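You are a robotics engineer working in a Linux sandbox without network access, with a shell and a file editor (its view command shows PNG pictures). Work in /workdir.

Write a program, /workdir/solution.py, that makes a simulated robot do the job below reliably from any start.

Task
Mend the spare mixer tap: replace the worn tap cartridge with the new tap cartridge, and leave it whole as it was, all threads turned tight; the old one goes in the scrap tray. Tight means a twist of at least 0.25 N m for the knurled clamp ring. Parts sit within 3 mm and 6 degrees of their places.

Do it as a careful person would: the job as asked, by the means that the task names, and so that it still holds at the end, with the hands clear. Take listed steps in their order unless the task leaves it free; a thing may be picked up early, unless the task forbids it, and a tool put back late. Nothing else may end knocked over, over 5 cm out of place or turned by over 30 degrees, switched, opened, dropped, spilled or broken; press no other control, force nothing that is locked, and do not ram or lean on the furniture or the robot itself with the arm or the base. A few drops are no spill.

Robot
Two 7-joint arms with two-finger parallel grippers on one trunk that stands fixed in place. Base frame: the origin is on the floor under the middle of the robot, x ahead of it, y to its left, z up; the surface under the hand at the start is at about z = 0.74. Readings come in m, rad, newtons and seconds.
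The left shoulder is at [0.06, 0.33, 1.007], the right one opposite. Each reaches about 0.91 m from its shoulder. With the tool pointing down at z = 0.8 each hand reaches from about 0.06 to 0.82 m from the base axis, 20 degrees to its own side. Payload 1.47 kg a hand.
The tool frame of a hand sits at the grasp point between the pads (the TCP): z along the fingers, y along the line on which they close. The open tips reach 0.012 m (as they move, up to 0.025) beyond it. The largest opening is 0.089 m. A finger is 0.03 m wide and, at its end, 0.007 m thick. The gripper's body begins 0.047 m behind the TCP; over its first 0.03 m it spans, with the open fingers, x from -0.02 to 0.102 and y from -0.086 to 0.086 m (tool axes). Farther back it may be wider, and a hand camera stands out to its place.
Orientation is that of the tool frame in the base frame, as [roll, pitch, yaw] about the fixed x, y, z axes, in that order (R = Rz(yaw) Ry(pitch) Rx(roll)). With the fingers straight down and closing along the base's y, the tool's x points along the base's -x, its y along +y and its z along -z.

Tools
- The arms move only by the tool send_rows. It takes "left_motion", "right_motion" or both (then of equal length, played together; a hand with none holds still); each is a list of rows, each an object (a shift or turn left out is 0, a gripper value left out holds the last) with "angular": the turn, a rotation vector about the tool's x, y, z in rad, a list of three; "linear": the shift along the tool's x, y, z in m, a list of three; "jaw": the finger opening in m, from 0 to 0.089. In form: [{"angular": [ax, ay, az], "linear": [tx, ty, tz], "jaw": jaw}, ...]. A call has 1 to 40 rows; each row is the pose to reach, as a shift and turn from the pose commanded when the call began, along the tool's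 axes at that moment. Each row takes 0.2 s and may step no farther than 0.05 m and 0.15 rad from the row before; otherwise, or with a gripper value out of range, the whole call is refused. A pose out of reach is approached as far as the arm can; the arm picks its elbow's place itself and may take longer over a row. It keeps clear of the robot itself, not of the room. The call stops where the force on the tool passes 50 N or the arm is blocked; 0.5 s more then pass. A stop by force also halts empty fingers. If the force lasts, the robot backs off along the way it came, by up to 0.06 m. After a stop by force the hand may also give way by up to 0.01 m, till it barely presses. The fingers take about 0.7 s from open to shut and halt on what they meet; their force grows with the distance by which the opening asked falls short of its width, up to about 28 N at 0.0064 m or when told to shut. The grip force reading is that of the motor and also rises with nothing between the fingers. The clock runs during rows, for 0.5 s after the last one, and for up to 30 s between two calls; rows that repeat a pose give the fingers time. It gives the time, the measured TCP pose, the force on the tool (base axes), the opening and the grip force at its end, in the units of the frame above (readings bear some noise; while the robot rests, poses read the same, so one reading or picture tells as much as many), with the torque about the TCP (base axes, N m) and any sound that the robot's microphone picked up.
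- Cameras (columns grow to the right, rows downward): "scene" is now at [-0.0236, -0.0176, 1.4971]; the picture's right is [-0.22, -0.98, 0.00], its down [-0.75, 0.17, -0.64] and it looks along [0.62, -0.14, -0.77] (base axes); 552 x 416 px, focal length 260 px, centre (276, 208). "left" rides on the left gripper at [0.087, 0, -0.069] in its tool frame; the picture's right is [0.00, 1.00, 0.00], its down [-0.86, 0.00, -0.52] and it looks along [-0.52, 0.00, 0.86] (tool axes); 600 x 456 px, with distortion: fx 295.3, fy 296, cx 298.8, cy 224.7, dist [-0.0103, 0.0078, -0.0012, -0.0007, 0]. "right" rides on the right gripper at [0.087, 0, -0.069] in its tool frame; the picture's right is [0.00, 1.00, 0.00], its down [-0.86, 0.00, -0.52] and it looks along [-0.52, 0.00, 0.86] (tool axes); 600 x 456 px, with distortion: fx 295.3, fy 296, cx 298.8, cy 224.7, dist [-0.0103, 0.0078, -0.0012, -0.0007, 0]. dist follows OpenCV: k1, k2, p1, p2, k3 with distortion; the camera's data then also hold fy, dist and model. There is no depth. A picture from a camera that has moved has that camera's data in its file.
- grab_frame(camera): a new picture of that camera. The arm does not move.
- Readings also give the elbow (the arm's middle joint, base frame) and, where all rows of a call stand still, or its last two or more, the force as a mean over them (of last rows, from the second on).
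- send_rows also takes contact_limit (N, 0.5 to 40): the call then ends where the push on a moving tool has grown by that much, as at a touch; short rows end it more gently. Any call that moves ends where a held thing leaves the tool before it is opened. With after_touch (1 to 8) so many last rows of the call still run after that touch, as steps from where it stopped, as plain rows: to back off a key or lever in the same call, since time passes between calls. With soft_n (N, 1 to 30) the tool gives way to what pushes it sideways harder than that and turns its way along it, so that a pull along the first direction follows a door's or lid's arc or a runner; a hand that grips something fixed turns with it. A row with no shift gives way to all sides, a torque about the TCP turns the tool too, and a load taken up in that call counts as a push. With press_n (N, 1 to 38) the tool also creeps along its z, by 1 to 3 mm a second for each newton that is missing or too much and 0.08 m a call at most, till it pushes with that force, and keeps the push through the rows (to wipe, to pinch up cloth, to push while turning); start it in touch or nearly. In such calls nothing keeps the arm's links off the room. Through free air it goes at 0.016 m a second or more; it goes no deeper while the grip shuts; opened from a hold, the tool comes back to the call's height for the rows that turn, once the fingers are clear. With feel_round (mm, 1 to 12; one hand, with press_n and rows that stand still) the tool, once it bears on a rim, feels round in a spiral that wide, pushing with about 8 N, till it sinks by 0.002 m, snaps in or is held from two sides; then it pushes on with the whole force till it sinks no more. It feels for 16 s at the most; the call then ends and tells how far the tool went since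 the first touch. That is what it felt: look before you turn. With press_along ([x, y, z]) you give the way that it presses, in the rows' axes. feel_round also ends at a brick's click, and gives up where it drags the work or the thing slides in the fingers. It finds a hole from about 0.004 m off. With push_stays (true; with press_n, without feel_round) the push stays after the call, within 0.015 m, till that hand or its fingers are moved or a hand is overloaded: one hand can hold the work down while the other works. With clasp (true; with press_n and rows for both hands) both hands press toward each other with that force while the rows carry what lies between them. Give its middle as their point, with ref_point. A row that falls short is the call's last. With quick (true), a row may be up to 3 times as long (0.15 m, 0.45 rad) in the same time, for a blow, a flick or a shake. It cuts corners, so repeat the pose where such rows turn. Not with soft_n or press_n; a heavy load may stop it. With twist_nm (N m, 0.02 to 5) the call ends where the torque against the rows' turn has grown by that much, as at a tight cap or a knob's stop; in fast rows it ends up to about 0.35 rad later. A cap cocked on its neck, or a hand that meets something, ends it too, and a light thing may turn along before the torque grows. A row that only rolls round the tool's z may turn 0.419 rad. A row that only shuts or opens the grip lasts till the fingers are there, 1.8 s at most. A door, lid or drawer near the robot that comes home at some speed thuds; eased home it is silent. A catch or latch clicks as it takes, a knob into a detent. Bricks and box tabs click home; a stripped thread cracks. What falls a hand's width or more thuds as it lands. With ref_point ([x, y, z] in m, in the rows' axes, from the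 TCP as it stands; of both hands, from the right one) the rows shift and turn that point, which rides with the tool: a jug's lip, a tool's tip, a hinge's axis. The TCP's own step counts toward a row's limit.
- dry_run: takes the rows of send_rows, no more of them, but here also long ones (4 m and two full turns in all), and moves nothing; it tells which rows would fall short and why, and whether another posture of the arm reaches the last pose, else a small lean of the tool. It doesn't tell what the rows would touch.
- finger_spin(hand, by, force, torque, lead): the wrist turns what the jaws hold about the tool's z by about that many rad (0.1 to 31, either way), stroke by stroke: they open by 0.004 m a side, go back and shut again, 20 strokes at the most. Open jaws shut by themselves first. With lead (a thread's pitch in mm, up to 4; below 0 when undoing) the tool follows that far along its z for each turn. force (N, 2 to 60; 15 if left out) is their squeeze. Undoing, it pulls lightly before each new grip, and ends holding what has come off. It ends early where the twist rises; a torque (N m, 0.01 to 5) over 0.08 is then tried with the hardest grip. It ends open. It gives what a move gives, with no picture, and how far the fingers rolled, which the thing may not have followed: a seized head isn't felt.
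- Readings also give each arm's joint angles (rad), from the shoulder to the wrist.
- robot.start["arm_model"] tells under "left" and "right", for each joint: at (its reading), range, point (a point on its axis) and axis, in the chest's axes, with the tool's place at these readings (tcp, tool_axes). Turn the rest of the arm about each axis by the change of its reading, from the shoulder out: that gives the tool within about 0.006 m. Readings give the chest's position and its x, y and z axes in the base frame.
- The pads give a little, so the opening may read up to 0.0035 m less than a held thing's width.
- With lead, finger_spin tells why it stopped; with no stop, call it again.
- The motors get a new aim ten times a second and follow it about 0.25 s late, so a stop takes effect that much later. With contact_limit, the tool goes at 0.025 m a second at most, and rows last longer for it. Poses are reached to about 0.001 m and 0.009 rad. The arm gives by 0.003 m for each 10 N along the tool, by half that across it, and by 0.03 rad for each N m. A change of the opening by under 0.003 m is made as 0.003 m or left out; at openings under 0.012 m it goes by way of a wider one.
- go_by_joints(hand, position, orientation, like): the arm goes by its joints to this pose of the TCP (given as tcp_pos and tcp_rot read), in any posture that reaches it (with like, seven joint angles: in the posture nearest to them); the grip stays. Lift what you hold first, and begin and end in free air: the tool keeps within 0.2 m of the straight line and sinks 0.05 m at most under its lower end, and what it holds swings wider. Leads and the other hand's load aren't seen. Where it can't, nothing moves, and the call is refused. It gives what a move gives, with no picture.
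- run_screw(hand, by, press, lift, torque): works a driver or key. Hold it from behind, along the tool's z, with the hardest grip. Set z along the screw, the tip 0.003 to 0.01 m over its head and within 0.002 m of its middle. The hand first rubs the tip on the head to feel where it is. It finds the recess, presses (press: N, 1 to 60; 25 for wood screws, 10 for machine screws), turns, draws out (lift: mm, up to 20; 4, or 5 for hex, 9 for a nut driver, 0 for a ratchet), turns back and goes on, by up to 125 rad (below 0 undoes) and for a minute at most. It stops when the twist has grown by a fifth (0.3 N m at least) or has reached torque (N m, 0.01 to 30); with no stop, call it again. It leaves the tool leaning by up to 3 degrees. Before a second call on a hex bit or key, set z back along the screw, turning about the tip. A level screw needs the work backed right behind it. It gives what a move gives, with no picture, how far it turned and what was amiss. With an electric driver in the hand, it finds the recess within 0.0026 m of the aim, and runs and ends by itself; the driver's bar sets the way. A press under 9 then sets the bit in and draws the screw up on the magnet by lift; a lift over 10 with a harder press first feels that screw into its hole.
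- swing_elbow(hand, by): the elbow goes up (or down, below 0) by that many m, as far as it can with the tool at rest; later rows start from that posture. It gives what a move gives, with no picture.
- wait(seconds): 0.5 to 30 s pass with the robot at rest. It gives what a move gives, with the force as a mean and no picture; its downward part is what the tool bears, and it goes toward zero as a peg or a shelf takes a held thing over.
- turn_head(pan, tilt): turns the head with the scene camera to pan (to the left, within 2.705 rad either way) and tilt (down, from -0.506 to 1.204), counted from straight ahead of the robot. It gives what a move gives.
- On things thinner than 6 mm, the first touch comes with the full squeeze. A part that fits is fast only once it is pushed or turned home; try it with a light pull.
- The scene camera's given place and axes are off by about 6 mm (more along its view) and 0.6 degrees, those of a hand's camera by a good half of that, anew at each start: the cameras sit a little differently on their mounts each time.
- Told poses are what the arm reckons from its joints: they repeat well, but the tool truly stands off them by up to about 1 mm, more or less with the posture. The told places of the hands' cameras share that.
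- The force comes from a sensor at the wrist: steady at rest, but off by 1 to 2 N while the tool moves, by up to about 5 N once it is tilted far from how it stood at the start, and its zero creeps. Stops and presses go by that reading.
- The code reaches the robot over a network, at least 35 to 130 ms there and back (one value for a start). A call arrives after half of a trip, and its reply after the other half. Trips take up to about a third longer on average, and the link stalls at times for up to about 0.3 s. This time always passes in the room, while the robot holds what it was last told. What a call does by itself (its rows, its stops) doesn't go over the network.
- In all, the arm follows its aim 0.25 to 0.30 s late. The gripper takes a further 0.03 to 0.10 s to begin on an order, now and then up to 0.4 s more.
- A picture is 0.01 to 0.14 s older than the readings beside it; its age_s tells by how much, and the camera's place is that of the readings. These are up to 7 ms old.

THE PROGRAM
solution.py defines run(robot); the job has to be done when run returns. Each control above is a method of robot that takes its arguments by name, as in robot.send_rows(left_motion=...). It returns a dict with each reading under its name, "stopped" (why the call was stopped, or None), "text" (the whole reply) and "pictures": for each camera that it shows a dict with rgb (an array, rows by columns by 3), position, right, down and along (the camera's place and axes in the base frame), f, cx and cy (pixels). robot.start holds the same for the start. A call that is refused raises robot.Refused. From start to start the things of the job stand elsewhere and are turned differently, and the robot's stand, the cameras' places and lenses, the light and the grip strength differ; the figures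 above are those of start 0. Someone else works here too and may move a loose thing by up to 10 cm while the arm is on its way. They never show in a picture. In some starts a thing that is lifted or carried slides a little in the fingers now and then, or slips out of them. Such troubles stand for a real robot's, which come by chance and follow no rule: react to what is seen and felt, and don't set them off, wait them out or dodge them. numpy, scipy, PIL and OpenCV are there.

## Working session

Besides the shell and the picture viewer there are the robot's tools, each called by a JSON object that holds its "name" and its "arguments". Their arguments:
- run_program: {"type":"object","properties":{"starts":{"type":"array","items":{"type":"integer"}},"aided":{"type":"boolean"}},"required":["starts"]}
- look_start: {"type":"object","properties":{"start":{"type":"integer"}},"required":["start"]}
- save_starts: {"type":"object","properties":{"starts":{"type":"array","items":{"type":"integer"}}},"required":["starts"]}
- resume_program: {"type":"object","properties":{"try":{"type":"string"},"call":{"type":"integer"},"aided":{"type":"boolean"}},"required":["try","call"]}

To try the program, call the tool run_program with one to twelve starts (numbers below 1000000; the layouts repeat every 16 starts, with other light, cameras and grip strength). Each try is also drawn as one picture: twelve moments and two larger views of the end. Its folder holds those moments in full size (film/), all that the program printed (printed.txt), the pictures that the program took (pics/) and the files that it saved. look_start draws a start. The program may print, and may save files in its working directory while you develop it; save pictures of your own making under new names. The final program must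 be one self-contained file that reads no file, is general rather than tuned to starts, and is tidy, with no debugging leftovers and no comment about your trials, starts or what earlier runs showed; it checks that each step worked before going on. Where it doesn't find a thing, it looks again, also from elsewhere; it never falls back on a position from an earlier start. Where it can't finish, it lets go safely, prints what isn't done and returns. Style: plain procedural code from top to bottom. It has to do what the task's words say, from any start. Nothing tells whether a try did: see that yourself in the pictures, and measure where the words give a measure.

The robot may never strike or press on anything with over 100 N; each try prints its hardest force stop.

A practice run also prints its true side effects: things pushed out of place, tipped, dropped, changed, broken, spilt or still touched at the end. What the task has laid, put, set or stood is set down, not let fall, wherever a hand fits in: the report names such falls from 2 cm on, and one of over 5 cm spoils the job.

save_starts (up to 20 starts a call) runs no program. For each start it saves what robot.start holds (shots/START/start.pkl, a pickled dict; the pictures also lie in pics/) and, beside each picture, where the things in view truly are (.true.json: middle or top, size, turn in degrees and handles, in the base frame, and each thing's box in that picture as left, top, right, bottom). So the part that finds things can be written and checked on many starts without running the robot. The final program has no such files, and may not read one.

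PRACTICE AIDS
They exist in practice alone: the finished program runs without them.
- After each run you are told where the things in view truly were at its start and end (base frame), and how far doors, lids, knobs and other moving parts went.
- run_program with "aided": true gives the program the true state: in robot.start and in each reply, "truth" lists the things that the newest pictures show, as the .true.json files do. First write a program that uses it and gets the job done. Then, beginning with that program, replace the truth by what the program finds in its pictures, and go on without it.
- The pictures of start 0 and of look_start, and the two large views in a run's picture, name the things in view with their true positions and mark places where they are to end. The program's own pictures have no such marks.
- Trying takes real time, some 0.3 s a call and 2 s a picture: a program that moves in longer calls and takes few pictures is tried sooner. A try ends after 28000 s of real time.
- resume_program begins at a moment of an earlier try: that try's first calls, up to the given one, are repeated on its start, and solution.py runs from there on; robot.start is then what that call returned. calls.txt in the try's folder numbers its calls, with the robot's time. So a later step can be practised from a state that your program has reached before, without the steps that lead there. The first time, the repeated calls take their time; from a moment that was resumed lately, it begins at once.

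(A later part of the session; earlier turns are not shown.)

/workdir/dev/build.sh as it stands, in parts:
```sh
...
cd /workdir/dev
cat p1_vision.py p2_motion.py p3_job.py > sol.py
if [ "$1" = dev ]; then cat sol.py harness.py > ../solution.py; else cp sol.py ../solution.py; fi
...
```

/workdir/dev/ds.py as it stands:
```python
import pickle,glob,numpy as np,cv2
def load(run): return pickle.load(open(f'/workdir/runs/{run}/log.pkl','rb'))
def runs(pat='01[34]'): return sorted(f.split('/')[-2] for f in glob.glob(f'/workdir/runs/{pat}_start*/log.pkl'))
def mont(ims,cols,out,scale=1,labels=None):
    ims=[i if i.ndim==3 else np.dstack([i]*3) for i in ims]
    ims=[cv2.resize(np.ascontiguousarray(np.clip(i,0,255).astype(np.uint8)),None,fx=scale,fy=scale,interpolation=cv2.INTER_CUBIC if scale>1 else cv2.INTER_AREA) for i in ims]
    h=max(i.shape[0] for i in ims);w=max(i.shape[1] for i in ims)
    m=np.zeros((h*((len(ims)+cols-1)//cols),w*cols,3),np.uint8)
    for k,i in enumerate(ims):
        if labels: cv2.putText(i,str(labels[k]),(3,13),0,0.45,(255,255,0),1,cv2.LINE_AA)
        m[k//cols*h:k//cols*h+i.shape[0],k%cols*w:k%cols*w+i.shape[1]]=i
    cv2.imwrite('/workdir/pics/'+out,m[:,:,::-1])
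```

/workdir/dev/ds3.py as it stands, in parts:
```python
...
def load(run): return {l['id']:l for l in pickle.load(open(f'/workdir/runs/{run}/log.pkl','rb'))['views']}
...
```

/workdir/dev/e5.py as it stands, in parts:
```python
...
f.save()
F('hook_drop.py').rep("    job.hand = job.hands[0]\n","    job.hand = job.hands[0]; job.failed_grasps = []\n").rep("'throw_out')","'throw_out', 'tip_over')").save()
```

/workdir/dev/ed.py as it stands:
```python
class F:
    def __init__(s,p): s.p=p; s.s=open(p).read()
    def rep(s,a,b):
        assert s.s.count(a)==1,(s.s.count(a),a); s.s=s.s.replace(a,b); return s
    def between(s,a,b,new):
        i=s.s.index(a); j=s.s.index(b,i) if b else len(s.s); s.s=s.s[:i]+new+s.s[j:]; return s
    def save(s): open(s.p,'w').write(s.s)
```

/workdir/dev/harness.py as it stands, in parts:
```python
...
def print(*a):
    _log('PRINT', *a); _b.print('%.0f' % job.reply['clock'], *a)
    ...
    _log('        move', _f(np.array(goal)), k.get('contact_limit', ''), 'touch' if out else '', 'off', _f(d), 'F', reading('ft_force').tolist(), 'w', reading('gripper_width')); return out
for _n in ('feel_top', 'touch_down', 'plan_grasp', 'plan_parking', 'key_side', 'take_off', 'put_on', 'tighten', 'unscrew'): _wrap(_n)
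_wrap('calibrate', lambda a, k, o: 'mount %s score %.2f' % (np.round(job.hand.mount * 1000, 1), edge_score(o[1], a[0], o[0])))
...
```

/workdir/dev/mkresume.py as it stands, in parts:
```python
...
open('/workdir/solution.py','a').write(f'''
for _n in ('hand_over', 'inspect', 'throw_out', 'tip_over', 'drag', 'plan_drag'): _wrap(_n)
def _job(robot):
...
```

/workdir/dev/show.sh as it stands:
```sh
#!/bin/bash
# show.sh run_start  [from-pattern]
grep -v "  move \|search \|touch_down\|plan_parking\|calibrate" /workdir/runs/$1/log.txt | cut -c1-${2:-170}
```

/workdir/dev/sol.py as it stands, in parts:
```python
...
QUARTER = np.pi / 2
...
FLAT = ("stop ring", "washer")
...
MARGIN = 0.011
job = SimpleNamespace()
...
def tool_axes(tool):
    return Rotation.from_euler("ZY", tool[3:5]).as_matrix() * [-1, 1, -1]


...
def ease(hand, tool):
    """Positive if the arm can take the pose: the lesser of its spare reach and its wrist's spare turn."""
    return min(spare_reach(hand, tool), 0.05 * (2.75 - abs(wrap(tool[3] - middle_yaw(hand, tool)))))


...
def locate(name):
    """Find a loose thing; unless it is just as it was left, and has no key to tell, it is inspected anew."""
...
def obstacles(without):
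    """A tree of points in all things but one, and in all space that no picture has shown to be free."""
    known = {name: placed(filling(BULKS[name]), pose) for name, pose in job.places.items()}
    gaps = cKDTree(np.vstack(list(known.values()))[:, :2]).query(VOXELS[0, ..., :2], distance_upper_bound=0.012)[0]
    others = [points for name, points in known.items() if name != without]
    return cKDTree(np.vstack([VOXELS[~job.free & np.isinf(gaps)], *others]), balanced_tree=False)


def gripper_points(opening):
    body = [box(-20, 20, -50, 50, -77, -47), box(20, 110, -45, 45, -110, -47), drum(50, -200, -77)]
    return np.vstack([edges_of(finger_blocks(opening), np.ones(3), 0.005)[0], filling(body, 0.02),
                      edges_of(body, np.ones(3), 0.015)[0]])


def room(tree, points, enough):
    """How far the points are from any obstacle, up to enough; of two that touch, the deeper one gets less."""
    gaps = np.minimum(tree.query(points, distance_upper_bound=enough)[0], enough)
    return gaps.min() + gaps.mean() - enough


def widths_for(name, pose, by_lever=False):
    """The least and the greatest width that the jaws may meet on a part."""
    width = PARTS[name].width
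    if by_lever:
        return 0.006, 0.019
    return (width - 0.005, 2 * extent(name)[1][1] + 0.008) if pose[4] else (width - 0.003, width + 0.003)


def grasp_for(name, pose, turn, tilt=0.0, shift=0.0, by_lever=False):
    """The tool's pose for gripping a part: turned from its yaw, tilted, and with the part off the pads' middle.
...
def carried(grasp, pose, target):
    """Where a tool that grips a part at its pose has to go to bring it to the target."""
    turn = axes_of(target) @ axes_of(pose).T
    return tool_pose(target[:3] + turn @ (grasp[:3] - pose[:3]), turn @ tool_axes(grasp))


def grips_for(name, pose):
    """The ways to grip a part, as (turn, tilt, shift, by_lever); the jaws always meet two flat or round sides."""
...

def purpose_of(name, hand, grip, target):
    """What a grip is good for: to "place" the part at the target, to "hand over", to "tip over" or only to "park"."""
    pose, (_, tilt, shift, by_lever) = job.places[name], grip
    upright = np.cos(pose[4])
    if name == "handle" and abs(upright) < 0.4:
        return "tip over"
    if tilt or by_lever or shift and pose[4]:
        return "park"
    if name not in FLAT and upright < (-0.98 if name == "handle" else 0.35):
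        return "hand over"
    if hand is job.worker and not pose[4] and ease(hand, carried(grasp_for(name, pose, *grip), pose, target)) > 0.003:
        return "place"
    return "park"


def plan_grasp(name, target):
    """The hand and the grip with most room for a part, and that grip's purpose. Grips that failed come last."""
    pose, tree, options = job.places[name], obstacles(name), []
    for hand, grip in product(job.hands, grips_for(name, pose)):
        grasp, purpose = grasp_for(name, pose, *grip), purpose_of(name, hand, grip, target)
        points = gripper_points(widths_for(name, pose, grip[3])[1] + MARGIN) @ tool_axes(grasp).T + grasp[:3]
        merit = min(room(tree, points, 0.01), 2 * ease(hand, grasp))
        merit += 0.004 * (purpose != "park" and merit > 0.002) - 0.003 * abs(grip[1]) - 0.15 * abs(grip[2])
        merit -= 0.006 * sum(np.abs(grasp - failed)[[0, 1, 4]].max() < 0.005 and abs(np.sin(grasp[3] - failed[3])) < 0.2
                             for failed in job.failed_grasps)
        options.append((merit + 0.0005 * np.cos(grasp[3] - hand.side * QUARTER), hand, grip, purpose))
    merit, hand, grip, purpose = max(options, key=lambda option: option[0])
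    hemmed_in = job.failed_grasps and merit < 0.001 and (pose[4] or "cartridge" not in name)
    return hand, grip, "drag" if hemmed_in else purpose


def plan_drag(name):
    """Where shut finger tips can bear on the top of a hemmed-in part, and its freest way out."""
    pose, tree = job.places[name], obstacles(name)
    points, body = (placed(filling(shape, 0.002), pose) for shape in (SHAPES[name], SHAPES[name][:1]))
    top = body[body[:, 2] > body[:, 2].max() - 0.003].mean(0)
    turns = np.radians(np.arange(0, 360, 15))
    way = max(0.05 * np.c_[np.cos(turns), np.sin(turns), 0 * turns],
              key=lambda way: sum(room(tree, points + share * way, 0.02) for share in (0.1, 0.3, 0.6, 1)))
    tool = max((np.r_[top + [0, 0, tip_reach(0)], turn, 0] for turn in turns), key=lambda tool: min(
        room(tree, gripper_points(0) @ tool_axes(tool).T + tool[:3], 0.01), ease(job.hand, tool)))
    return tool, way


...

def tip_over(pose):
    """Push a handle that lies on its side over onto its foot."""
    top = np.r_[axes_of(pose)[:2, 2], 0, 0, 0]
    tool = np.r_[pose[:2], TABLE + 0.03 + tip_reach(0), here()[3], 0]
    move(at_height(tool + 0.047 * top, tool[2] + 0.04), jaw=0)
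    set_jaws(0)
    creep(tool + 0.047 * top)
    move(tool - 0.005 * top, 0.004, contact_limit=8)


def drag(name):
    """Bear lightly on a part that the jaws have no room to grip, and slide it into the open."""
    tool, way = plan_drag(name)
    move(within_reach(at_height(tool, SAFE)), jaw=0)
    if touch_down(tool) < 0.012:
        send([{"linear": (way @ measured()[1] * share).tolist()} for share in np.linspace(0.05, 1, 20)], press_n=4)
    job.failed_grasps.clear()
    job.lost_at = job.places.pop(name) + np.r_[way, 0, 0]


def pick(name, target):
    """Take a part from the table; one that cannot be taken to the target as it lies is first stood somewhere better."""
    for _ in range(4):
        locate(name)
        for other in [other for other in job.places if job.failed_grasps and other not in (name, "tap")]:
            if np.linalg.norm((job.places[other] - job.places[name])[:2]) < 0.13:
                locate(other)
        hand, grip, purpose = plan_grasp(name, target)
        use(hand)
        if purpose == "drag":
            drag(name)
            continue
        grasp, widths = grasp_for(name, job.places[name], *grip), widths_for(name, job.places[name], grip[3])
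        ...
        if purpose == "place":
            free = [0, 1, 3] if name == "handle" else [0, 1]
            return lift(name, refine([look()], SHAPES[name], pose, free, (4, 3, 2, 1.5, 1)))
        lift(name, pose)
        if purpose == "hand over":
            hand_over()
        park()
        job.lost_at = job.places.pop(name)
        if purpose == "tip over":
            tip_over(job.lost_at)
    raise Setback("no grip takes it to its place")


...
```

```bash
cd /workdir/dev; cat > edit5.py <<'E'
from ed import F
F('p2_motion.py').between('def purpose_of','def plan_drag','''def purpose_of(name, hand, grip, target):
    """What a grip is good for: to "place" the part at the target, to "hand over" or only to "park"."""
    pose, (_, tilt, shift, by_lever) = job.places[name], grip
    if tilt or by_lever or shift and pose[4]:
        return "park"
    if name not in FLAT and np.cos(pose[4]) < (-0.98 if name == "handle" else 0.35):
        return "hand over"
    if hand is job.worker and not pose[4] and ease(hand, carried(grasp_for(name, pose, *grip), pose, target)) > 0.003:
        return "place"
    return "park"


def plan_grasp(name, target, is_relayed):
    """The hand and the grip with most room for a part, and that grip's purpose. Grips that failed come last.

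    A part that is hemmed in is to be dragged instead, and so is a handle on its side, which that topples.
    """
    pose, tree, options = job.places[name], obstacles(name), []
    for hand, grip in product(job.hands, grips_for(name, pose)):
        grasp, purpose = grasp_for(name, pose, *grip), purpose_of(name, hand, grip, target)
        points = gripper_points(widths_for(name, pose, grip[3])[1] + MARGIN) @ tool_axes(grasp).T + grasp[:3]
        merit = min(room(tree, points, 0.01), 2 * ease(hand, grasp))
        if purpose != "park" and merit > 0.002:
            merit += 0.009 if is_relayed else 0.004
        merit += 0.0005 * np.cos(grasp[3] - hand.side * QUARTER) - 0.003 * abs(grip[1]) - 0.15 * abs(grip[2])
        merit -= 0.006 * sum(np.abs(grasp - failed)[[0, 1, 4]].max() < 0.005 and abs(np.sin(grasp[3] - failed[3])) < 0.2
                             for failed in job.failed_grasps)
        options.append((merit, hand, grip, purpose))
    merit, hand, grip, purpose = max(options, key=lambda option: option[0])
    is_hemmed_in = job.failed_grasps and merit < 0.001 and (pose[4] or "cartridge" not in name)
    is_on_edge = name == "handle" and abs(np.cos(pose[4])) < 0.4
    return hand, grip, "drag" if is_hemmed_in or is_on_edge else purpose


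''').save()
F('p3_job.py').between('def tip_over','def drag','').rep('''        if purpose == "tip over":
            tip_over(job.lost_at)
''','').rep('''    for _ in range(4):
        locate(name)
        for other''','''    for relays in range(4):
        locate(name)
        for other''').rep('plan_grasp(name, target)','plan_grasp(name, target, relays > 0)').save()
E
python3 edit5.py; sed -i "s/, 'tip_over'//" hook_drop.py mkresume.py; sed -i "s/'throw_out')/'throw_out', 'drag')/" hook_drop.py; sed -i "s/for _n in ('feel_top', /for _n in ('drag', 'hand_over', 'inspect', 'feel_top', /" harness.py; sed -i "/^for _n in ('hand_over'/d" hook_drop.py mkresume.py; ./build.sh dev; awk 'length>120 {print FILENAME": "FNR": "length}' sol.py
```

```text
1157 sol.py
```

{"name": "run_program", "arguments": {"starts": [37,39,41,43,45,31,44,46], "aided": true}}

```text
start 37: the program ran to its end; ended at 863 s after 379 calls; force stops 0; side effects: none; picture: runs/027_start37/film.png
truly, at the start (base frame, m): new tap cartridge middle [0.664, 0.103, 0.777], turned -103.0 degrees; tap handle middle [0.65, -0.06, 0.887], turned -90.0 degrees; tap cover middle [0.65, -0.03, 0.854], turned -90.0 degrees; tap scrap top [0.537, 0.01, 0.744], turned 139.0 degrees; valve knob middle [0.53, 0.215, 0.751], turned -90.0 degrees; scrap tray middle [0.537, 0.01, 0.751], turned 139.0 degrees; swivel spout middle [0.522, 0.36, 0.815], turned -90.0 degrees; carbon cartridge middle [0.57, 0.285, 0.78], turned -90.0 degrees; sediment cartridge middle [0.615, 0.215, 0.78], turned -90.0 degrees
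truly, at the end (base frame, m): new tap cartridge middle [0.649, -0.03, 0.856], turned -90.0 degrees; heat stop ring middle [0.651, -0.029, 0.866], turned -90.0 degrees; tap handle middle [0.65, -0.06, 0.888], turned -90.0 degrees; knurled clamp ring middle [0.65, -0.03, 0.851], turned -83.0 degrees; tap cover middle [0.65, -0.03, 0.854], turned -90.0 degrees; worn tap cartridge middle [0.537, 0.01, 0.781], turned -90.0 degrees; tap scrap top [0.537, 0.01, 0.744], turned 139.0 degrees; swivel spout middle [0.522, 0.36, 0.815], turned -90.0 degrees; housing seal middle [0.545, 0.425, 0.758], turned -90.0 degrees; carbon cartridge middle [0.57, 0.285, 0.78], turned -90.0 degrees
858 The tap is mended.

start 39: the program ran to its end; ended at 831 s after 351 calls; force stops 0; side effects: none; picture: runs/027_start39/film.png
truly, at the start (base frame, m): new tap cartridge middle [0.739, -0.109, 0.777], turned -97.0 degrees; tap handle middle [0.65, -0.06, 0.887], turned -90.0 degrees; tap cover middle [0.65, -0.03, 0.854], turned -90.0 degrees; tap scrap top [0.483, 0.037, 0.744], turned 73.0 degrees; scrap tray middle [0.483, 0.037, 0.751], turned 73.0 degrees; valve knob middle [0.53, 0.215, 0.751], turned -90.0 degrees; swivel spout middle [0.522, 0.36, 0.815], turned -90.0 degrees; sediment cartridge middle [0.615, 0.215, 0.78], turned -90.0 degrees; carbon cartridge middle [0.57, 0.285, 0.78], turned -90.0 degrees
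truly, at the end (base frame, m): tap handle middle [0.649, -0.06, 0.888], turned -90.0 degrees; tap cover middle [0.65, -0.03, 0.854], turned -90.0 degrees; worn tap cartridge middle [0.481, 0.038, 0.781], turned -90.0 degrees; tap scrap top [0.483, 0.037, 0.744], turned 73.0 degrees; swivel spout middle [0.522, 0.36, 0.815], turned -90.0 degrees; housing seal middle [0.545, 0.425, 0.758], turned -90.0 degrees; carbon cartridge middle [0.57, 0.285, 0.78], turned -90.0 degrees
825 The tap is mended.

start 41: the program ran to its end; ended at 918 s after 393 calls; force stops 0; side effects: none; picture: runs/027_start41/film.png
truly, at the start (base frame, m): new tap cartridge middle [0.614, -0.083, 0.777], turned -5.0 degrees; tap handle middle [0.6, 0.04, 0.887], turned -90.0 degrees; tap cover middle [0.6, 0.07, 0.854], turned -90.0 degrees; tap scrap top [0.495, -0.105, 0.744], turned -90.0 degrees; scrap tray middle [0.495, -0.105, 0.751], turned -90.0 degrees; long post middle [0.635, -0.378, 0.801], turned -90.0 degrees; long post middle [0.635, -0.436, 0.801], turned -90.0 degrees; plate tier middle [0.49, -0.458, 0.761], turned -90.0 degrees; long post middle [0.635, -0.494, 0.801], turned -90.0 degrees
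truly, at the end (base frame, m): tap handle middle [0.599, 0.04, 0.888], turned -91.0 degrees; tap cover middle [0.6, 0.07, 0.854], turned -90.0 degrees; worn tap cartridge middle [0.493, -0.105, 0.781], turned -90.0 degrees; tap scrap top [0.495, -0.105, 0.744], turned -90.0 degrees; swivel spout middle [0.472, 0.46, 0.815], turned -90.0 degrees; valve knob middle [0.48, 0.315, 0.751], turned -90.0 degrees; carbon cartridge middle [0.52, 0.385, 0.78], turned -90.0 degrees; plate tier middle [0.49, -0.458, 0.761], turned -90.0 degrees; housing seal middle [0.495, 0.525, 0.758], turned -90.0 degrees; sediment cartridge middle [0.565, 0.315, 0.78], turned -90.0 degrees
545 put on washer: it slipped out of the fingers
913 The tap is mended.

start 43: the program ran to its end; ended at 783 s after 410 calls; force stops 0; side effects: none; picture: runs/027_start43/film.png
truly, at the start (base frame, m): new tap cartridge middle [0.697, -0.133, 0.777], turned 28.0 degrees; tap handle middle [0.6, -0.01, 0.887], turned -90.0 degrees; tap cover middle [0.6, 0.02, 0.854], turned -90.0 degrees; tap scrap top [0.443, 0.081, 0.744], turned 113.0 degrees; sediment cartridge middle [0.565, 0.265, 0.78], turned -90.0 degrees; swivel spout middle [0.472, 0.41, 0.815], turned -90.0 degrees; valve knob middle [0.48, 0.265, 0.751], turned -90.0 degrees; carbon cartridge middle [0.52, 0.335, 0.78], turned -90.0 degrees; scrap tray middle [0.443, 0.081, 0.751], turned 113.0 degrees; mineral cartridge middle [0.61, 0.335, 0.78], turned -90.0 degrees
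truly, at the end (base frame, m): new tap cartridge middle [0.598, 0.02, 0.856], turned -89.0 degrees; slip washer middle [0.485, -0.174, 0.742], turned -90.0 degrees; heat stop ring middle [0.425, -0.04, 0.743], turned -90.0 degrees; tap handle middle [0.5, -0.07, 0.753], turned -90.0 degrees; knurled clamp ring middle [0.425, -0.115, 0.752], turned 167.0 degrees; tap cover middle [0.53, 0.17, 0.759], turned -90.0 degrees; worn tap cartridge middle [0.443, 0.08, 0.781], turned -90.0 degrees; tap scrap top [0.443, 0.081, 0.744], turned 113.0 degrees; swivel spout middle [0.472, 0.41, 0.815], turned -90.0 degrees; carbon cartridge middle [0.52, 0.335, 0.78], turned -90.0 degrees; valve knob middle [0.48, 0.265, 0.751], turned -90.0 degrees; housing seal middle [0.495, 0.475, 0.758], turned -90.0 degrees; plate tier middle [0.49, -0.508, 0.761], turned -90.0 degrees; sediment cartridge middle [0.565, 0.265, 0.78], turned -90.0 degrees
496 put on new cartridge: it slipped out of the fingers
684 put on washer: the arm cannot get there
703 put on washer: the arm cannot get there
721 put on washer: the arm cannot get there
739 put on washer: the arm cannot get there
758 put on washer: the arm cannot get there
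777 put on washer: the arm cannot get there
777 The tap is not mended: 'put on washer' and the steps after it are not done.

start 45: the program ran to its end; ended at 995 s after 405 calls; force stops 0; side effects: none; picture: runs/027_start45/film.png
truly, at the start (base frame, m): new tap cartridge middle [0.636, -0.154, 0.777], turned 93.0 degrees; tap handle middle [0.6, -0.06, 0.887], turned -90.0 degrees; tap cover middle [0.6, -0.03, 0.854], turned -90.0 degrees; tap scrap top [0.479, -0.041, 0.744], turned -14.0 degrees; swivel spout middle [0.472, 0.36, 0.815], turned -90.0 degrees; scrap tray middle [0.479, -0.041, 0.751], turned -14.0 degrees; valve knob middle [0.48, 0.215, 0.751], turned -90.0 degrees; carbon cartridge middle [0.52, 0.285, 0.78], turned -90.0 degrees; sediment cartridge middle [0.565, 0.215, 0.78], turned -90.0 degrees
truly, at the end (base frame, m): new tap cartridge middle [0.599, -0.03, 0.856], turned -90.0 degrees; tap handle middle [0.601, -0.06, 0.887], turned -91.0 degrees; tap cover middle [0.6, -0.03, 0.854], turned -82.0 degrees; worn tap cartridge middle [0.479, -0.036, 0.781], turned -89.0 degrees; tap scrap top [0.479, -0.041, 0.744], turned -14.0 degrees; swivel spout middle [0.472, 0.36, 0.815], turned -90.0 degrees; housing seal middle [0.495, 0.425, 0.758], turned -90.0 degrees; carbon cartridge middle [0.52, 0.285, 0.78], turned -90.0 degrees; valve knob middle [0.48, 0.215, 0.751], turned -90.0 degrees; housing seal middle [0.495, 0.51, 0.758], turned -90.0 degrees; seal board middle [0.495, 0.51, 0.752], turned -90.0 degrees
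990 The tap is mended.

start 31: the program ran to its end; ended at 901 s after 371 calls; force stops 0; side effects: none; picture: runs/027_start31/film.png
truly, at the start (base frame, m): new tap cartridge middle [0.605, 0.104, 0.777], turned 54.0 degrees; tap handle middle [0.65, -0.06, 0.887], turned -90.0 degrees; tap cover middle [0.65, -0.03, 0.854], turned -90.0 degrees; tap scrap top [0.545, -0.205, 0.744], turned -90.0 degrees; scrap tray middle [0.545, -0.205, 0.751], turned -90.0 degrees
truly, at the end (base frame, m): new tap cartridge middle [0.649, -0.029, 0.856], turned -90.0 degrees; tap handle middle [0.65, -0.06, 0.888], turned -90.0 degrees; tap cover middle [0.65, -0.03, 0.854], turned -90.0 degrees; worn tap cartridge middle [0.544, -0.204, 0.781], turned -90.0 degrees; tap scrap top [0.545, -0.205, 0.744], turned -90.0 degrees; swivel spout middle [0.522, 0.36, 0.815], turned -90.0 degrees; housing seal middle [0.545, 0.425, 0.758], turned -90.0 degrees; carbon cartridge middle [0.57, 0.285, 0.78], turned -90.0 degrees
896 The tap is mended.

start 44: the program ran to its end; ended at 1032 s after 454 calls; force stops 0; side effects: none; picture: runs/027_start44/film.png
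truly, at the start (base frame, m): new tap cartridge middle [0.442, 0.051, 0.777], turned -90.0 degrees; tap handle middle [0.6, -0.11, 0.887], turned -90.0 degrees; tap cover middle [0.6, -0.08, 0.854], turned -90.0 degrees; tap scrap top [0.495, -0.255, 0.744], turned -90.0 degrees; swivel spout middle [0.472, 0.31, 0.815], turned -90.0 degrees; carbon cartridge middle [0.52, 0.235, 0.78], turned -90.0 degrees; valve knob middle [0.48, 0.165, 0.751], turned -90.0 degrees; sediment cartridge middle [0.565, 0.165, 0.78], turned -90.0 degrees; scrap tray middle [0.495, -0.255, 0.751], turned -90.0 degrees; mineral cartridge middle [0.61, 0.235, 0.78], turned -90.0 degrees
truly, at the end (base frame, m): heat stop ring middle [0.6, -0.08, 0.866], turned -90.0 degrees; tap handle middle [0.6, -0.11, 0.888], turned -91.0 degrees; knurled clamp ring middle [0.6, -0.08, 0.851], turned 6.0 degrees; tap cover middle [0.6, -0.08, 0.854], turned -90.0 degrees; worn tap cartridge middle [0.493, -0.255, 0.781], turned -90.0 degrees; tap scrap top [0.495, -0.255, 0.744], turned -90.0 degrees; swivel spout middle [0.472, 0.31, 0.815], turned -90.0 degrees; housing seal middle [0.495, 0.375, 0.758], turned -90.0 degrees; housing seal middle [0.495, 0.46, 0.758], turned -90.0 degrees; carbon cartridge middle [0.52, 0.235, 0.78], turned -90.0 degrees; seal board middle [0.495, 0.46, 0.752], turned -90.0 degrees; scrap tray middle [0.495, -0.255, 0.751], turned -90.0 degrees; housing seal middle [0.495, 0.545, 0.758], turned -90.0 degrees; valve knob middle [0.48, 0.165, 0.751], turned -90.0 degrees
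533 put on washer: it slipped out of the fingers
635 put on clamp ring: it slipped out of the fingers
1028 The tap is mended.

start 46: the program ran to its end; ended at 803 s after 352 calls; force stops 0; side effects: none; picture: runs/027_start46/film.png
truly, at the start (base frame, m): new tap cartridge middle [0.594, 0.1, 0.777], turned 45.0 degrees; tap handle middle [0.6, -0.11, 0.887], turned -90.0 degrees; tap cover middle [0.6, -0.08, 0.854], turned -90.0 degrees; tap scrap top [0.495, -0.255, 0.744], turned -90.0 degrees; valve knob middle [0.48, 0.165, 0.751], turned -90.0 degrees; sediment cartridge middle [0.565, 0.165, 0.78], turned -90.0 degrees; swivel spout middle [0.472, 0.31, 0.815], turned -90.0 degrees; carbon cartridge middle [0.52, 0.235, 0.78], turned -90.0 degrees; scrap tray middle [0.495, -0.255, 0.751], turned -90.0 degrees; mineral cartridge middle [0.61, 0.235, 0.78], turned -90.0 degrees
truly, at the end (base frame, m): new tap cartridge middle [0.599, -0.08, 0.856], turned -90.0 degrees; tap handle middle [0.601, -0.11, 0.887], turned -90.0 degrees; tap cover middle [0.6, -0.08, 0.854], turned -90.0 degrees; worn tap cartridge middle [0.495, -0.253, 0.781], turned -89.0 degrees; tap scrap top [0.495, -0.255, 0.744], turned -90.0 degrees; swivel spout middle [0.472, 0.31, 0.815], turned -90.0 degrees; housing seal middle [0.495, 0.375, 0.758], turned -90.0 degrees; housing seal middle [0.495, 0.46, 0.758], turned -90.0 degrees; carbon cartridge middle [0.52, 0.235, 0.78], turned -90.0 degrees; seal board middle [0.495, 0.46, 0.752], turned -90.0 degrees; scrap tray middle [0.495, -0.255, 0.751], turned -90.0 degrees; housing seal middle [0.495, 0.545, 0.758], turned -90.0 degrees; valve knob middle [0.48, 0.165, 0.751], turned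 -90.0 degrees
798 The tap is mended.
```

```bash
cd /workdir/dev; grep -v search /workdir/runs/027_start43/log.txt | awk '($1>=655 && $1<=704)' | cut -c1-260; ./show.sh 027_start43 150 | grep -n "washer" | head
```

```text
655 #283         move [599.7 20.5 929.3 90 0] 4  off [-0.6 -0.5 -0.5 -0 0] F [0.1, 0.6, 0.0] w 0.0
657 #284         move [599.7 20.5 907.3 90 0] 3 touch off [0.1 -0.2 9.6 0 -0] F [0.1, 0.8, 0.5] w 0.0
657 #284   touch_down [599.7 20.5 917.3 90 0] -> -0.0004  
657 #285    press {'press_n': 12} [0.5999, 0.0198, 0.9172] [-1.1, 2.8, 11.6]
661 #286         move [599.9 19.8 945.0 91 0]   off [0.2 0.3 -8.7 -0 -0] F [0.1, 1.0, -0.3] w 0.0
661 #286  feel_top new cartridge 12 -> 0.0005  
661 #286 put_on new cartridge -> None  (17.6s)
662 #287         move [600.1 20.1 970.0 90 0]   off [-0.6 -0.3 0.7 0 -0] F [0.2, 0.9, -0.3] w 0.0
662 #288    >> left hand out of reach, approached as far as the arm can: row 3 (row 3: joint 1 at its end (1 is at the shoulder); short by 0.008 m and 0.0 rad)
664 #288         move [485.5 -174.4 970.0 90 0]   off [75.3 128.4 -0.2 -0 0] F [0.1, 0.6, -0.3] w 0.0
664 #290    >> left hand out of reach, approached as far as the arm can: row 1 (row 1: joint 1 at its end (1 is at the shoulder); short by 0.005 m and 0.087 rad)
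667 #291    >> left hand out of reach, approached as far as the arm can: row 1 (row 1: joint 1 at its end (1 is at the shoulder); short by 0.005 m and 0.087 rad)
668 #292    >> left hand out of reach, approached as far as the arm can: row 1 (row 1: joint 1 at its end (1 is at the shoulder); short by 0.004 m and 0.052 rad)
669 #293    >> left hand out of reach, approached as far as the arm can: row 1 (row 1: joint 1 at its end (1 is at the shoulder); short by 0.005 m and 0.052 rad)
669 #293         move [485.5 -174.4 970.0 270 0]   off [73.6 125.4 0.2 -167 1] F [0.1, 0.9, -0.1] w 0.0
669 #294  locate washer -> None [485.7 -175.7 740.0 270 0]ERR [0.7 -1.7 0.0 0 0] (2.9s)
669 #294  plan_grasp washer [599.7 20.5 855.0 270 0] False -> (left, (3.1416, 0, -0.0000, False), place)  
669 #295    >> left hand out of reach, approached as far as the arm can: row 1 (row 1: joint 1 at its end (1 is at the shoulder); short by 0.028 m and 0.035 rad)
672 #295         move [485.7 -175.7 970.0 450 0]   off [72.6 125.4 1.1 12 1] F [0.3, 0.8, -0.3] w 0.0423
672 #296    >> left hand out of reach, approached as far as the arm can: row 2 (row 2: joint 1 at its end (1 is at the shoulder); short by 0.004 m and 0.0 rad)
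673 #297    >> left hand out of reach, approached as far as the arm can: row 2 (row 2: joint 1 at its end (1 is at the shoulder); short by 0.004 m and 0.0 rad)
674 #298    >> left hand out of reach, approached as far as the arm can: row 2 (row 2: joint 1 at its end (1 is at the shoulder); short by 0.005 m and 0.017 rad)
675 #299    >> left hand out of reach, approached as far as the arm can: row 2 (row 2: joint 1 at its end (1 is at the shoulder); short by 0.005 m and 0.0 rad)
676 #300    >> left hand out of reach, approached as far as the arm can: row 2 (row 2: joint 1 at its end (1 is at the shoulder); short by 0.005 m and 0.0 rad)
677 #301    >> left hand out of reach, approached as far as the arm can: row 2 (row 2: joint 1 at its end (1 is at the shoulder); short by 0.006 m and 0.017 rad)
678 #302    >> left hand out of reach, approached as far as the arm can: row 2 (row 2: joint 1 at its end (1 is at the shoulder); short by 0.006 m and 0.017 rad)
679 #303    >> left hand out of reach, approached as far as the arm can: row 2 (row 2: joint 1 at its end (1 is at the shoulder); short by 0.006 m and 0.017 rad)
680 #304    >> left hand out of reach, approached as far as the arm can: row 1 (row 1: joint 1 at its end (1 is at the shoulder); short by 0.003 m and 0.0 rad)
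681 #305    >> left hand out of reach, approached as far as the arm can: row 2 (row 2: joint 1 at its end (1 is at the shoulder); short by 0.007 m and 0.017 rad)
682 #306    >> left hand out of reach, approached as far as the arm can: row 2 (row 2: joint 1 at its end (1 is at the shoulder); short by 0.006 m and 0.017 rad)
683 #307    >> left hand out of reach, approached as far as the arm can: row 1 (row 1: joint 1 at its end (1 is at the shoulder); short by 0.003 m and 0.0 rad)
684 #307 PRINT put on washer: the arm cannot get there
684 #308    >> left hand out of reach, approached as far as the arm can: row 1 (row 1: joint 1 at its end (1 is at the shoulder); short by 0.01 m and 0.0 rad)
685 #308         move [545.4 -74.0 970.0 102 2]   off [0.5 0.9 -36.9 -0 -0] F [0.0, 0.8, -0.1] w 0.0423
685 #309    >> left hand out of reach, approached as far as the arm can: row 1 (row 1: joint 1 at its end (1 is at the shoulder); short by 0.006 m and 0.0 rad)
686 #309         move [545.9 -73.1 970.0 102 2]   off [1.1 1.0 -30.6 -0 0] F [0.0, 0.8, -0.6] w 0.0423
686 #310    >> left hand out of reach, approached as far as the arm can: row 1 (row 1: joint 1 at its end (1 is at the shoulder); short by 0.024 m and 0.035 rad)
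687 #310         move [485.7 -175.7 970.0 90 0]   off [60.0 102.4 -29.8 12 2] F [0.1, 0.7, -0.4] w 0.0423
687 #311  locate washer -> None [485.7 -175.8 740.0 270 0]ERR [0.7 -1.8 0.0 0 0] 
687 #312    >> left hand out of reach, approached as far as the arm can: row 1 (row 1: joint 1 at its end (1 is at the shoulder); short by 0.01 m and 0.0 rad)
688 #312         move [545.7 -73.3 970.0 102 2]   off [1.6 1.4 -24.9 0 -0] F [0.2, 0.7, -0.4] w 0.0423
688 #313    >> left hand out of reach, approached as far as the arm can: row 4 (row 4: joint 1 at its end (1 is at the shoulder); short by 0.023 m and 0.035 rad)
690 #313         move [425.4 -115.8 970.0 90 0]   off [45.0 16.7 -9.1 5 1] F [0.1, 0.5, 0.0] w 0.0423
690 #314  locate clamp ring -> None [425.7 -116.2 740.0 270 0]ERR [0.7 -1.2 0.0 103 0] 
690 #314  plan_grasp washer [599.7 20.5 855.0 270 0] False -> (left, (2.6180, 0, -0.0000, False), place)  
690 #315    >> left hand out of reach, approached as far as the arm can: row 1 (row 1: joint 1 at its end (1 is at the shoulder); short by 0.015 m and 0.122 rad)
692 #315         move [485.7 -175.8 970.0 420 0]   off [-13.8 77.3 -9.2 34 1] F [0.2, 0.6, -0.3] w 0.0423
692 #316    >> left hand out of reach, approached as far as the arm can: row 1 (row 1: joint 1 at its end (1 is at the shoulder); short by 0.003 m and 0.017 rad)
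693 #317    >> left hand out of reach, approached as far as the arm can: row 1 (row 1: joint 1 at its end (1 is at the shoulder); short by 0.003 m and 0.017 rad)
694 #318    >> left hand out of reach, approached as far as the arm can: row 1 (row 1: joint 1 at its end (1 is at the shoulder); short by 0.003 m and 0.017 rad)
695 #319    >> left hand out of reach, approached as far as the arm can: row 1 (row 1: joint 1 at its end (1 is at the shoulder); short by 0.003 m and 0.017 rad)
696 #320    >> left hand out of reach, approached as far as the arm can: row 1 (row 1: joint 1 at its end (1 is at the shoulder); short by 0.003 m and 0.017 rad)
697 #321    >> left hand out of reach, approached as far as the arm can: row 1 (row 1: joint 1 at its end (1 is at the shoulder); short by 0.003 m and 0.017 rad)
698 #322    >> left hand out of reach, approached as far as the arm can: row 1 (row 1: joint 1 at its end (1 is at the shoulder); short by 0.003 m and 0.017 rad)
698 #323    >> left hand out of reach, approached as far as the arm can: row 1 (row 1: joint 1 at its end (1 is at the shoulder); short by 0.003 m and 0.017 rad)
699 #324    >> left hand out of reach, approached as far as the arm can: row 1 (row 1: joint 1 at its end (1 is at the shoulder); short by 0.003 m and 0.017 rad)
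700 #325    >> left hand out of reach, approached as far as the arm can: row 1 (row 1: joint 1 at its end (1 is at the shoulder); short by 0.003 m and 0.017 rad)
701 #326    >> left hand out of reach, approached as far as the arm can: row 1 (row 1: joint 1 at its end (1 is at the shoulder); short by 0.003 m and 0.017 rad)
702 #327    >> left hand out of reach, approached as far as the arm can: row 1 (row 1: joint 1 at its end (1 is at the shoulder); short by 0.004 m and 0.017 rad)
703 #327 PRINT put on washer: the arm cannot get there
703 #328    >> left hand out of reach, approached as far as the arm can: row 1 (row 1: joint 1 at its end (1 is at the shoulder); short by 0.004 m and 0.0 rad)
704 #328         move [482.4 -103.1 970.0 91 2]   off [1.9 0.9 -24.2 0 0] F [0.2, 0.9, -0.3] w 0.0423
704 #329    >> left hand out of reach, approached as far as the arm can: row 1 (row 1: joint 1 at its end (1 is at the shoulder); short by 0.006 m and 0.0 rad)
25:380 #160  feel_top washer -> 0.0000  
26:389 #164  lift washer [599.7 20.5 855.0 270 0] 15 -> None offset [-0.   0.4 26.2] 
27:410 #174  locate washer -> None [485.5 -174.4 740.0 270 0]ERR [0.5 -0.4 0.0 0 0] 
28:410 #174 take_off washer -> None  
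66:669 #294  locate washer -> None [485.7 -175.7 740.0 270 0]ERR [0.7 -1.7 0.0 0 0] (2.9s)
67:669 #294  plan_grasp washer [599.7 20.5 855.0 270 0] False -> (left, (3.1416, 0, -0.0000, False), place)  
81:684 #307 PRINT put on washer: the arm cannot get there
85:687 #311  locate washer -> None [485.7 -175.8 740.0 270 0]ERR [0.7 -1.8 0.0 0 0] 
89:690 #314  plan_grasp washer [599.7 20.5 855.0 270 0] False -> (left, (2.6180, 0, -0.0000, False), place)  
103:703 #327 PRINT put on washer: the arm cannot get there
```

```bash
cd /workdir/dev; python3 - <<'E'
from ds3 import *
st=pickle.load(open('/workdir/shots/0/start.pkl','rb'))
for n in ('left','right'): print(n,{k:np.round(v,3).tolist() for k,v in st['arm_model'][n].items() if k in('range','point','axis','at')})
L=load('027_start43')
for i,l in L.items():
    h=l['hand']; r=l['r']
    if i<60 and i%2==0: print(i,l['call'],h[0],np.round(r[h+'_tcp_pos'],2),np.round(r[h+'_joint angles'],2),np.round(r[h+'_elbow'],2))
import glob
print('extremes per run: left j1 min/max, right j1 min/max, j3')
for d in sorted(glob.glob('/workdir/runs/027_*'))+sorted(glob.glob('/workdir/runs/019_*')):
    L=load(d.split('/')[-1]); out=[]
    for h in ('left','right'):
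        J=np.array([l['r'][h+'_joint angles'] for l in L.values() if l['hand']==h]); out.append((h[0],len(J),np.round(J.min(0)[:6],1).tolist(),np.round(J.max(0)[:6],1).tolist()))
    print(d[-11:],*out)
E
grep -c "out of reach" /workdir/runs/0{16,19,27}*/log.txt
```

```text
left {'at': [0.919, -0.342, -0.263, 1.834, -0.087, 1.638, -2.476], 'range': [[-3.054, 3.054], [-2.025, 2.059], [-3.054, 3.054], [-0.052, 3.159], [-3.054, 3.054], [-1.658, 3.107], [-3.054, 3.054]], 'point': [[0.06, 0.33, 0.0], [0.06, 0.33, 0.0], [0.0, 0.408, 0.276], [0.04, 0.378, 0.293], [0.309, 0.176, 0.393], [0.309, 0.176, 0.393], [0.369, 0.129, 0.296]], 'axis': [[0.0, 0.0, -1.0], [0.795, 0.606, 0.0], [0.203, -0.267, -0.942], [0.62, 0.78, -0.087], [-0.785, 0.616, -0.068], [0.617, 0.787, -0.001], [-0.0, 0.001, 1.0]]}
right {'at': [1.348, -0.657, -0.75, 2.088, -0.43, 1.568, -2.428], 'range': [[-3.054, 3.054], [-2.025, 2.059], [-3.054, 3.054], [-0.052, 3.159], [-3.054, 3.054], [-1.658, 3.107], [-3.054, 3.054]], 'point': [[0.06, -0.33, 0.0], [0.06, -0.33, 0.0], [0.02, -0.505, 0.232], [0.062, -0.483, 0.255], [0.342, -0.283, 0.325], [0.342, -0.283, 0.325], [0.4, -0.233, 0.228]], 'axis': [[0.0, 0.0, 1.0], [-0.975, 0.221, 0.0], [-0.135, -0.596, 0.792], [-0.595, 0.688, 0.416], [0.756, 0.655, -0.002], [-0.655, 0.756, -0.0], [0.0, 0.0, -1.0]]}
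2 6 r [ 0.42 -0.17  1.08] [ 0.4  -0.29  0.02  2.02  0.    1.41 -2.73] [ 0.03 -0.34  1.3 ]
4 12 l [0.59 0.05 0.97] [ 0.91  0.51 -0.57  1.42  0.28  1.28  1.89] [0.19 0.2  1.24]
6 17 l [0.49 0.01 0.97] [ 0.62  0.22  0.01  1.76  0.    1.16 -0.95] [0.15 0.26 1.28]
8 21 l [0.44 0.08 0.97] [ 0.55 -0.04  0.04  2.07  0.    1.11  0.58] [0.1  0.31 1.3 ]
10 26 l [0.49 0.01 0.97] [ 0.5   0.22  0.14  1.76 -0.03  1.17 -0.93] [0.16 0.27 1.28]
12 32 l [ 0.52 -0.    0.97] [ 0.47  0.32  0.18  1.62 -0.06  1.19 -0.91] [0.18 0.26 1.27]
14 37 l [ 0.6  -0.08  0.97] [ 0.71  0.86 -0.14  0.76  0.1   1.52  2.19] [0.26 0.17 1.16]
16 41 l [ 0.6  -0.08  0.97] [ 0.52  0.87  0.32  0.77 -0.24  1.52 -0.83] [0.27 0.19 1.16]
18 62 l [ 0.6  -0.02  0.97] [ 0.36  0.65  0.35  1.15 -0.21  1.38 -0.89] [0.26 0.24 1.21]
20 67 l [0.6  0.02 0.91] [ 0.66  0.58 -0.19  1.41  0.11  1.16  2.03] [0.23 0.21 1.22]
22 90 l [0.53 0.17 0.97] [ 0.06  0.09  0.28  1.93 -0.04  1.13 -1.21] [0.13 0.31 1.29]
24 155 l [ 0.42 -0.11  0.97] [ 0.5   0.39  0.47  1.57 -0.18  1.23 -0.57] [0.18 0.23 1.26]
26 186 l [0.44 0.08 0.95] [ 0.18 -0.03  0.39  2.12  0.01  1.06 -1.  ] [0.1 0.3 1.3]
28 195 l [0.44 0.08 0.97] [ 0.19 -0.04  0.39  2.07  0.01  1.1  -1.  ] [0.09 0.3  1.3 ]
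30 199 l [ 0.6  -0.08  0.97] [ 0.51  0.89  0.35  0.74 -0.27  1.54 -0.82] [0.28 0.19 1.15]
32 203 l [ 0.6  -0.09  0.97] [ 0.61  0.87  0.11  0.74 -0.09  1.53  0.68] [0.27 0.18 1.15]
34 210 r [ 0.7  -0.13  0.88] [ 0.3   0.78  0.    1.17  0.    1.19 -1.73] [ 0.29 -0.26  1.18]
36 227 l [ 0.6  -0.08  0.97] [ 0.82  0.9  -0.4   0.74  0.31  1.55 -1.02] [0.25 0.15 1.15]
38 231 l [ 0.6  -0.08  0.97] [ 0.95  0.96 -0.78  0.75  0.62  1.59  2.02] [0.24 0.14 1.14]
40 236 l [ 0.6  -0.08  0.97] [ 0.82  0.9  -0.42  0.74  0.32  1.55 -1.02] [0.25 0.16 1.15]
42 240 l [ 0.6  -0.08  0.97] [ 0.95  0.97 -0.8   0.74  0.63  1.6   2.02] [0.24 0.14 1.14]
44 259 l [0.46 0.2  0.97] [ 1.83 -0.77 -1.22  2.17 -0.73  1.37 -0.65] [0.16 0.5  1.23]
46 263 l [0.46 0.2  0.97] [ 1.57 -0.44 -1.12  2.2  -0.43  1.18  0.68] [0.11 0.44 1.28]
48 268 l [0.46 0.2  0.87] [ 1.88 -0.68 -1.46  2.33 -0.79  1.07 -0.3 ] [0.16 0.48 1.24]
50 289 l [ 0.56 -0.05  0.97] [ 3.06 -1.1  -1.61  1.2  -1.13  1.7  -0.43] [0.33 0.3  1.14]
52 311 l [ 0.55 -0.07  0.94] [ 3.06 -1.19 -1.55  1.29 -1.21  1.65 -0.14] [0.34 0.3  1.12]
54 331 l [ 0.48 -0.1   0.95] [ 3.07 -1.07 -1.62  1.41 -1.06  1.57 -0.22] [0.32 0.3  1.15]
56 351 l [ 0.49 -0.11  0.95] [ 3.06 -1.13 -1.55  1.43 -1.14  1.59 -0.04] [0.33 0.3  1.13]
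58 371 l [ 0.49 -0.11  0.95] [ 3.06 -1.12 -1.56  1.41 -1.11  1.58 -0.25] [0.33 0.3  1.14]
extremes per run: left j1 min/max, right j1 min/max, j3
027_start31 ('l', 1, [0.4, -0.3, 0.0, 2.0, 0.0, 1.4], [0.4, -0.3, 0.0, 2.0, 0.0, 1.4]) ('r', 53, [-0.0, -0.3, -0.7, 0.7, -0.5, 0.6], [0.9, 1.0, 0.7, 2.2, 0.4, 1.6])
027_start37 ('l', 2, [0.1, -0.3, 0.0, 1.3, -0.2, 1.1], [0.4, 0.7, 0.3, 2.0, 0.0, 1.4]) ('r', 51, [0.1, -0.3, -0.7, 0.7, -0.3, 0.5], [1.1, 0.9, 0.3, 2.3, 0.4, 1.5])
027_start39 ('l', 1, [0.4, -0.3, 0.0, 2.0, 0.0, 1.4], [0.4, -0.3, 0.0, 2.0, 0.0, 1.4]) ('r', 47, [0.0, -0.3, -0.7, 0.7, -0.3, 0.5], [1.1, 1.1, 0.4, 2.3, 0.4, 1.6])
027_start41 ('l', 56, [-0.3, -0.4, -0.5, 0.7, -0.5, 0.4], [0.8, 1.1, 0.8, 2.5, 0.3, 1.6]) ('r', 1, [0.4, -0.3, 0.0, 2.0, 0.0, 1.4], [0.4, -0.3, 0.0, 2.0, 0.0, 1.4])
027_start43 ('l', 58, [0.1, -1.2, -1.7, 0.7, -1.2, 0.9], [3.1, 1.0, 0.5, 2.4, 0.6, 1.7]) ('r', 3, [0.3, -0.3, 0.0, 1.2, -0.0, 1.2], [0.4, 0.8, 0.0, 2.0, 0.0, 1.4])
027_start44 ('l', 2, [-1.2, -0.8, 0.0, 1.9, 0.0, 1.0], [0.4, -0.3, 2.0, 2.0, 0.8, 1.4]) ('r', 66, [-1.7, -1.1, -0.5, 1.4, -0.6, 0.5], [0.8, 0.5, 2.2, 2.6, 1.0, 1.6])
027_start45 ('l', 1, [0.4, -0.3, 0.0, 2.0, 0.0, 1.4], [0.4, -0.3, 0.0, 2.0, 0.0, 1.4]) ('r', 61, [0.0, -0.3, -0.6, 0.7, -0.3, 0.5], [0.9, 1.0, 0.5, 2.4, 0.3, 1.5])
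027_start46 ('l', 1, [0.4, -0.3, 0.0, 2.0, 0.0, 1.4], [0.4, -0.3, 0.0, 2.0, 0.0, 1.4]) ('r', 47, [-0.1, -0.3, -0.5, 0.7, -0.4, 0.5], [0.8, 1.0, 0.5, 2.4, 0.2, 1.6])
/019_start0 ('l', 5, [0.2, -1.5, -1.5, 1.6, -1.4, 0.9], [2.8, 0.6, 0.2, 2.3, 0.3, 1.7]) ('r', 123, [-2.1, -1.0, -0.7, 0.7, -1.0, 0.6], [0.8, 1.1, 2.5, 2.4, 1.0, 1.6])
019_start10 ('l', 8, [0.4, -0.3, -0.6, 1.2, -0.8, 0.7], [1.2, 0.9, 0.5, 2.2, 0.4, 1.4]) ('r', 115, [-2.2, -1.1, -1.4, 0.7, -0.7, 0.2], [2.2, 1.0, 2.6, 2.5, 1.1, 1.7])
/019_start4 ('l', 7, [0.4, -0.3, -0.6, 0.7, -0.3, 0.9], [1.2, 1.2, 0.4, 2.0, 0.8, 1.7]) ('r', 161, [-1.9, -1.1, -0.5, 0.7, -1.3, 0.4], [0.9, 1.3, 2.3, 3.1, 0.9, 1.6])
/019_start8 ('l', 5, [-1.7, -1.2, -2.2, 0.8, -0.9, 0.5], [2.9, 0.9, 2.2, 2.1, 0.9, 1.4]) ('r', 108, [-1.3, -1.1, -0.5, 1.3, -1.0, 0.5], [0.8, 0.8, 1.4, 2.6, 0.9, 1.6])
/workdir/runs/016_start21/log.txt:0
/workdir/runs/016_start23/log.txt:0
/workdir/runs/016_start25/log.txt:0
/workdir/runs/016_start27/log.txt:0
/workdir/runs/016_start29/log.txt:0
/workdir/runs/016_start33/log.txt:0
/workdir/runs/016_start34/log.txt:0
/workdir/runs/016_start35/log.txt:0
/workdir/runs/016_start36/log.txt:0
/workdir/runs/016_start38/log.txt:0
/workdir/runs/016_start40/log.txt:0
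/workdir/runs/016_start42/log.txt:0
/workdir/runs/019_start0/log.txt:0
/workdir/runs/019_start10/log.txt:0
/workdir/runs/019_start4/log.txt:0
/workdir/runs/019_start8/log.txt:0
/workdir/runs/027_start31/log.txt:0
/workdir/runs/027_start37/log.txt:0
/workdir/runs/027_start39/log.txt:0
/workdir/runs/027_start41/log.txt:0
/workdir/runs/027_start43/log.txt:110
/workdir/runs/027_start44/log.txt:0
/workdir/runs/027_start45/log.txt:0
/workdir/runs/027_start46/log.txt:0
```

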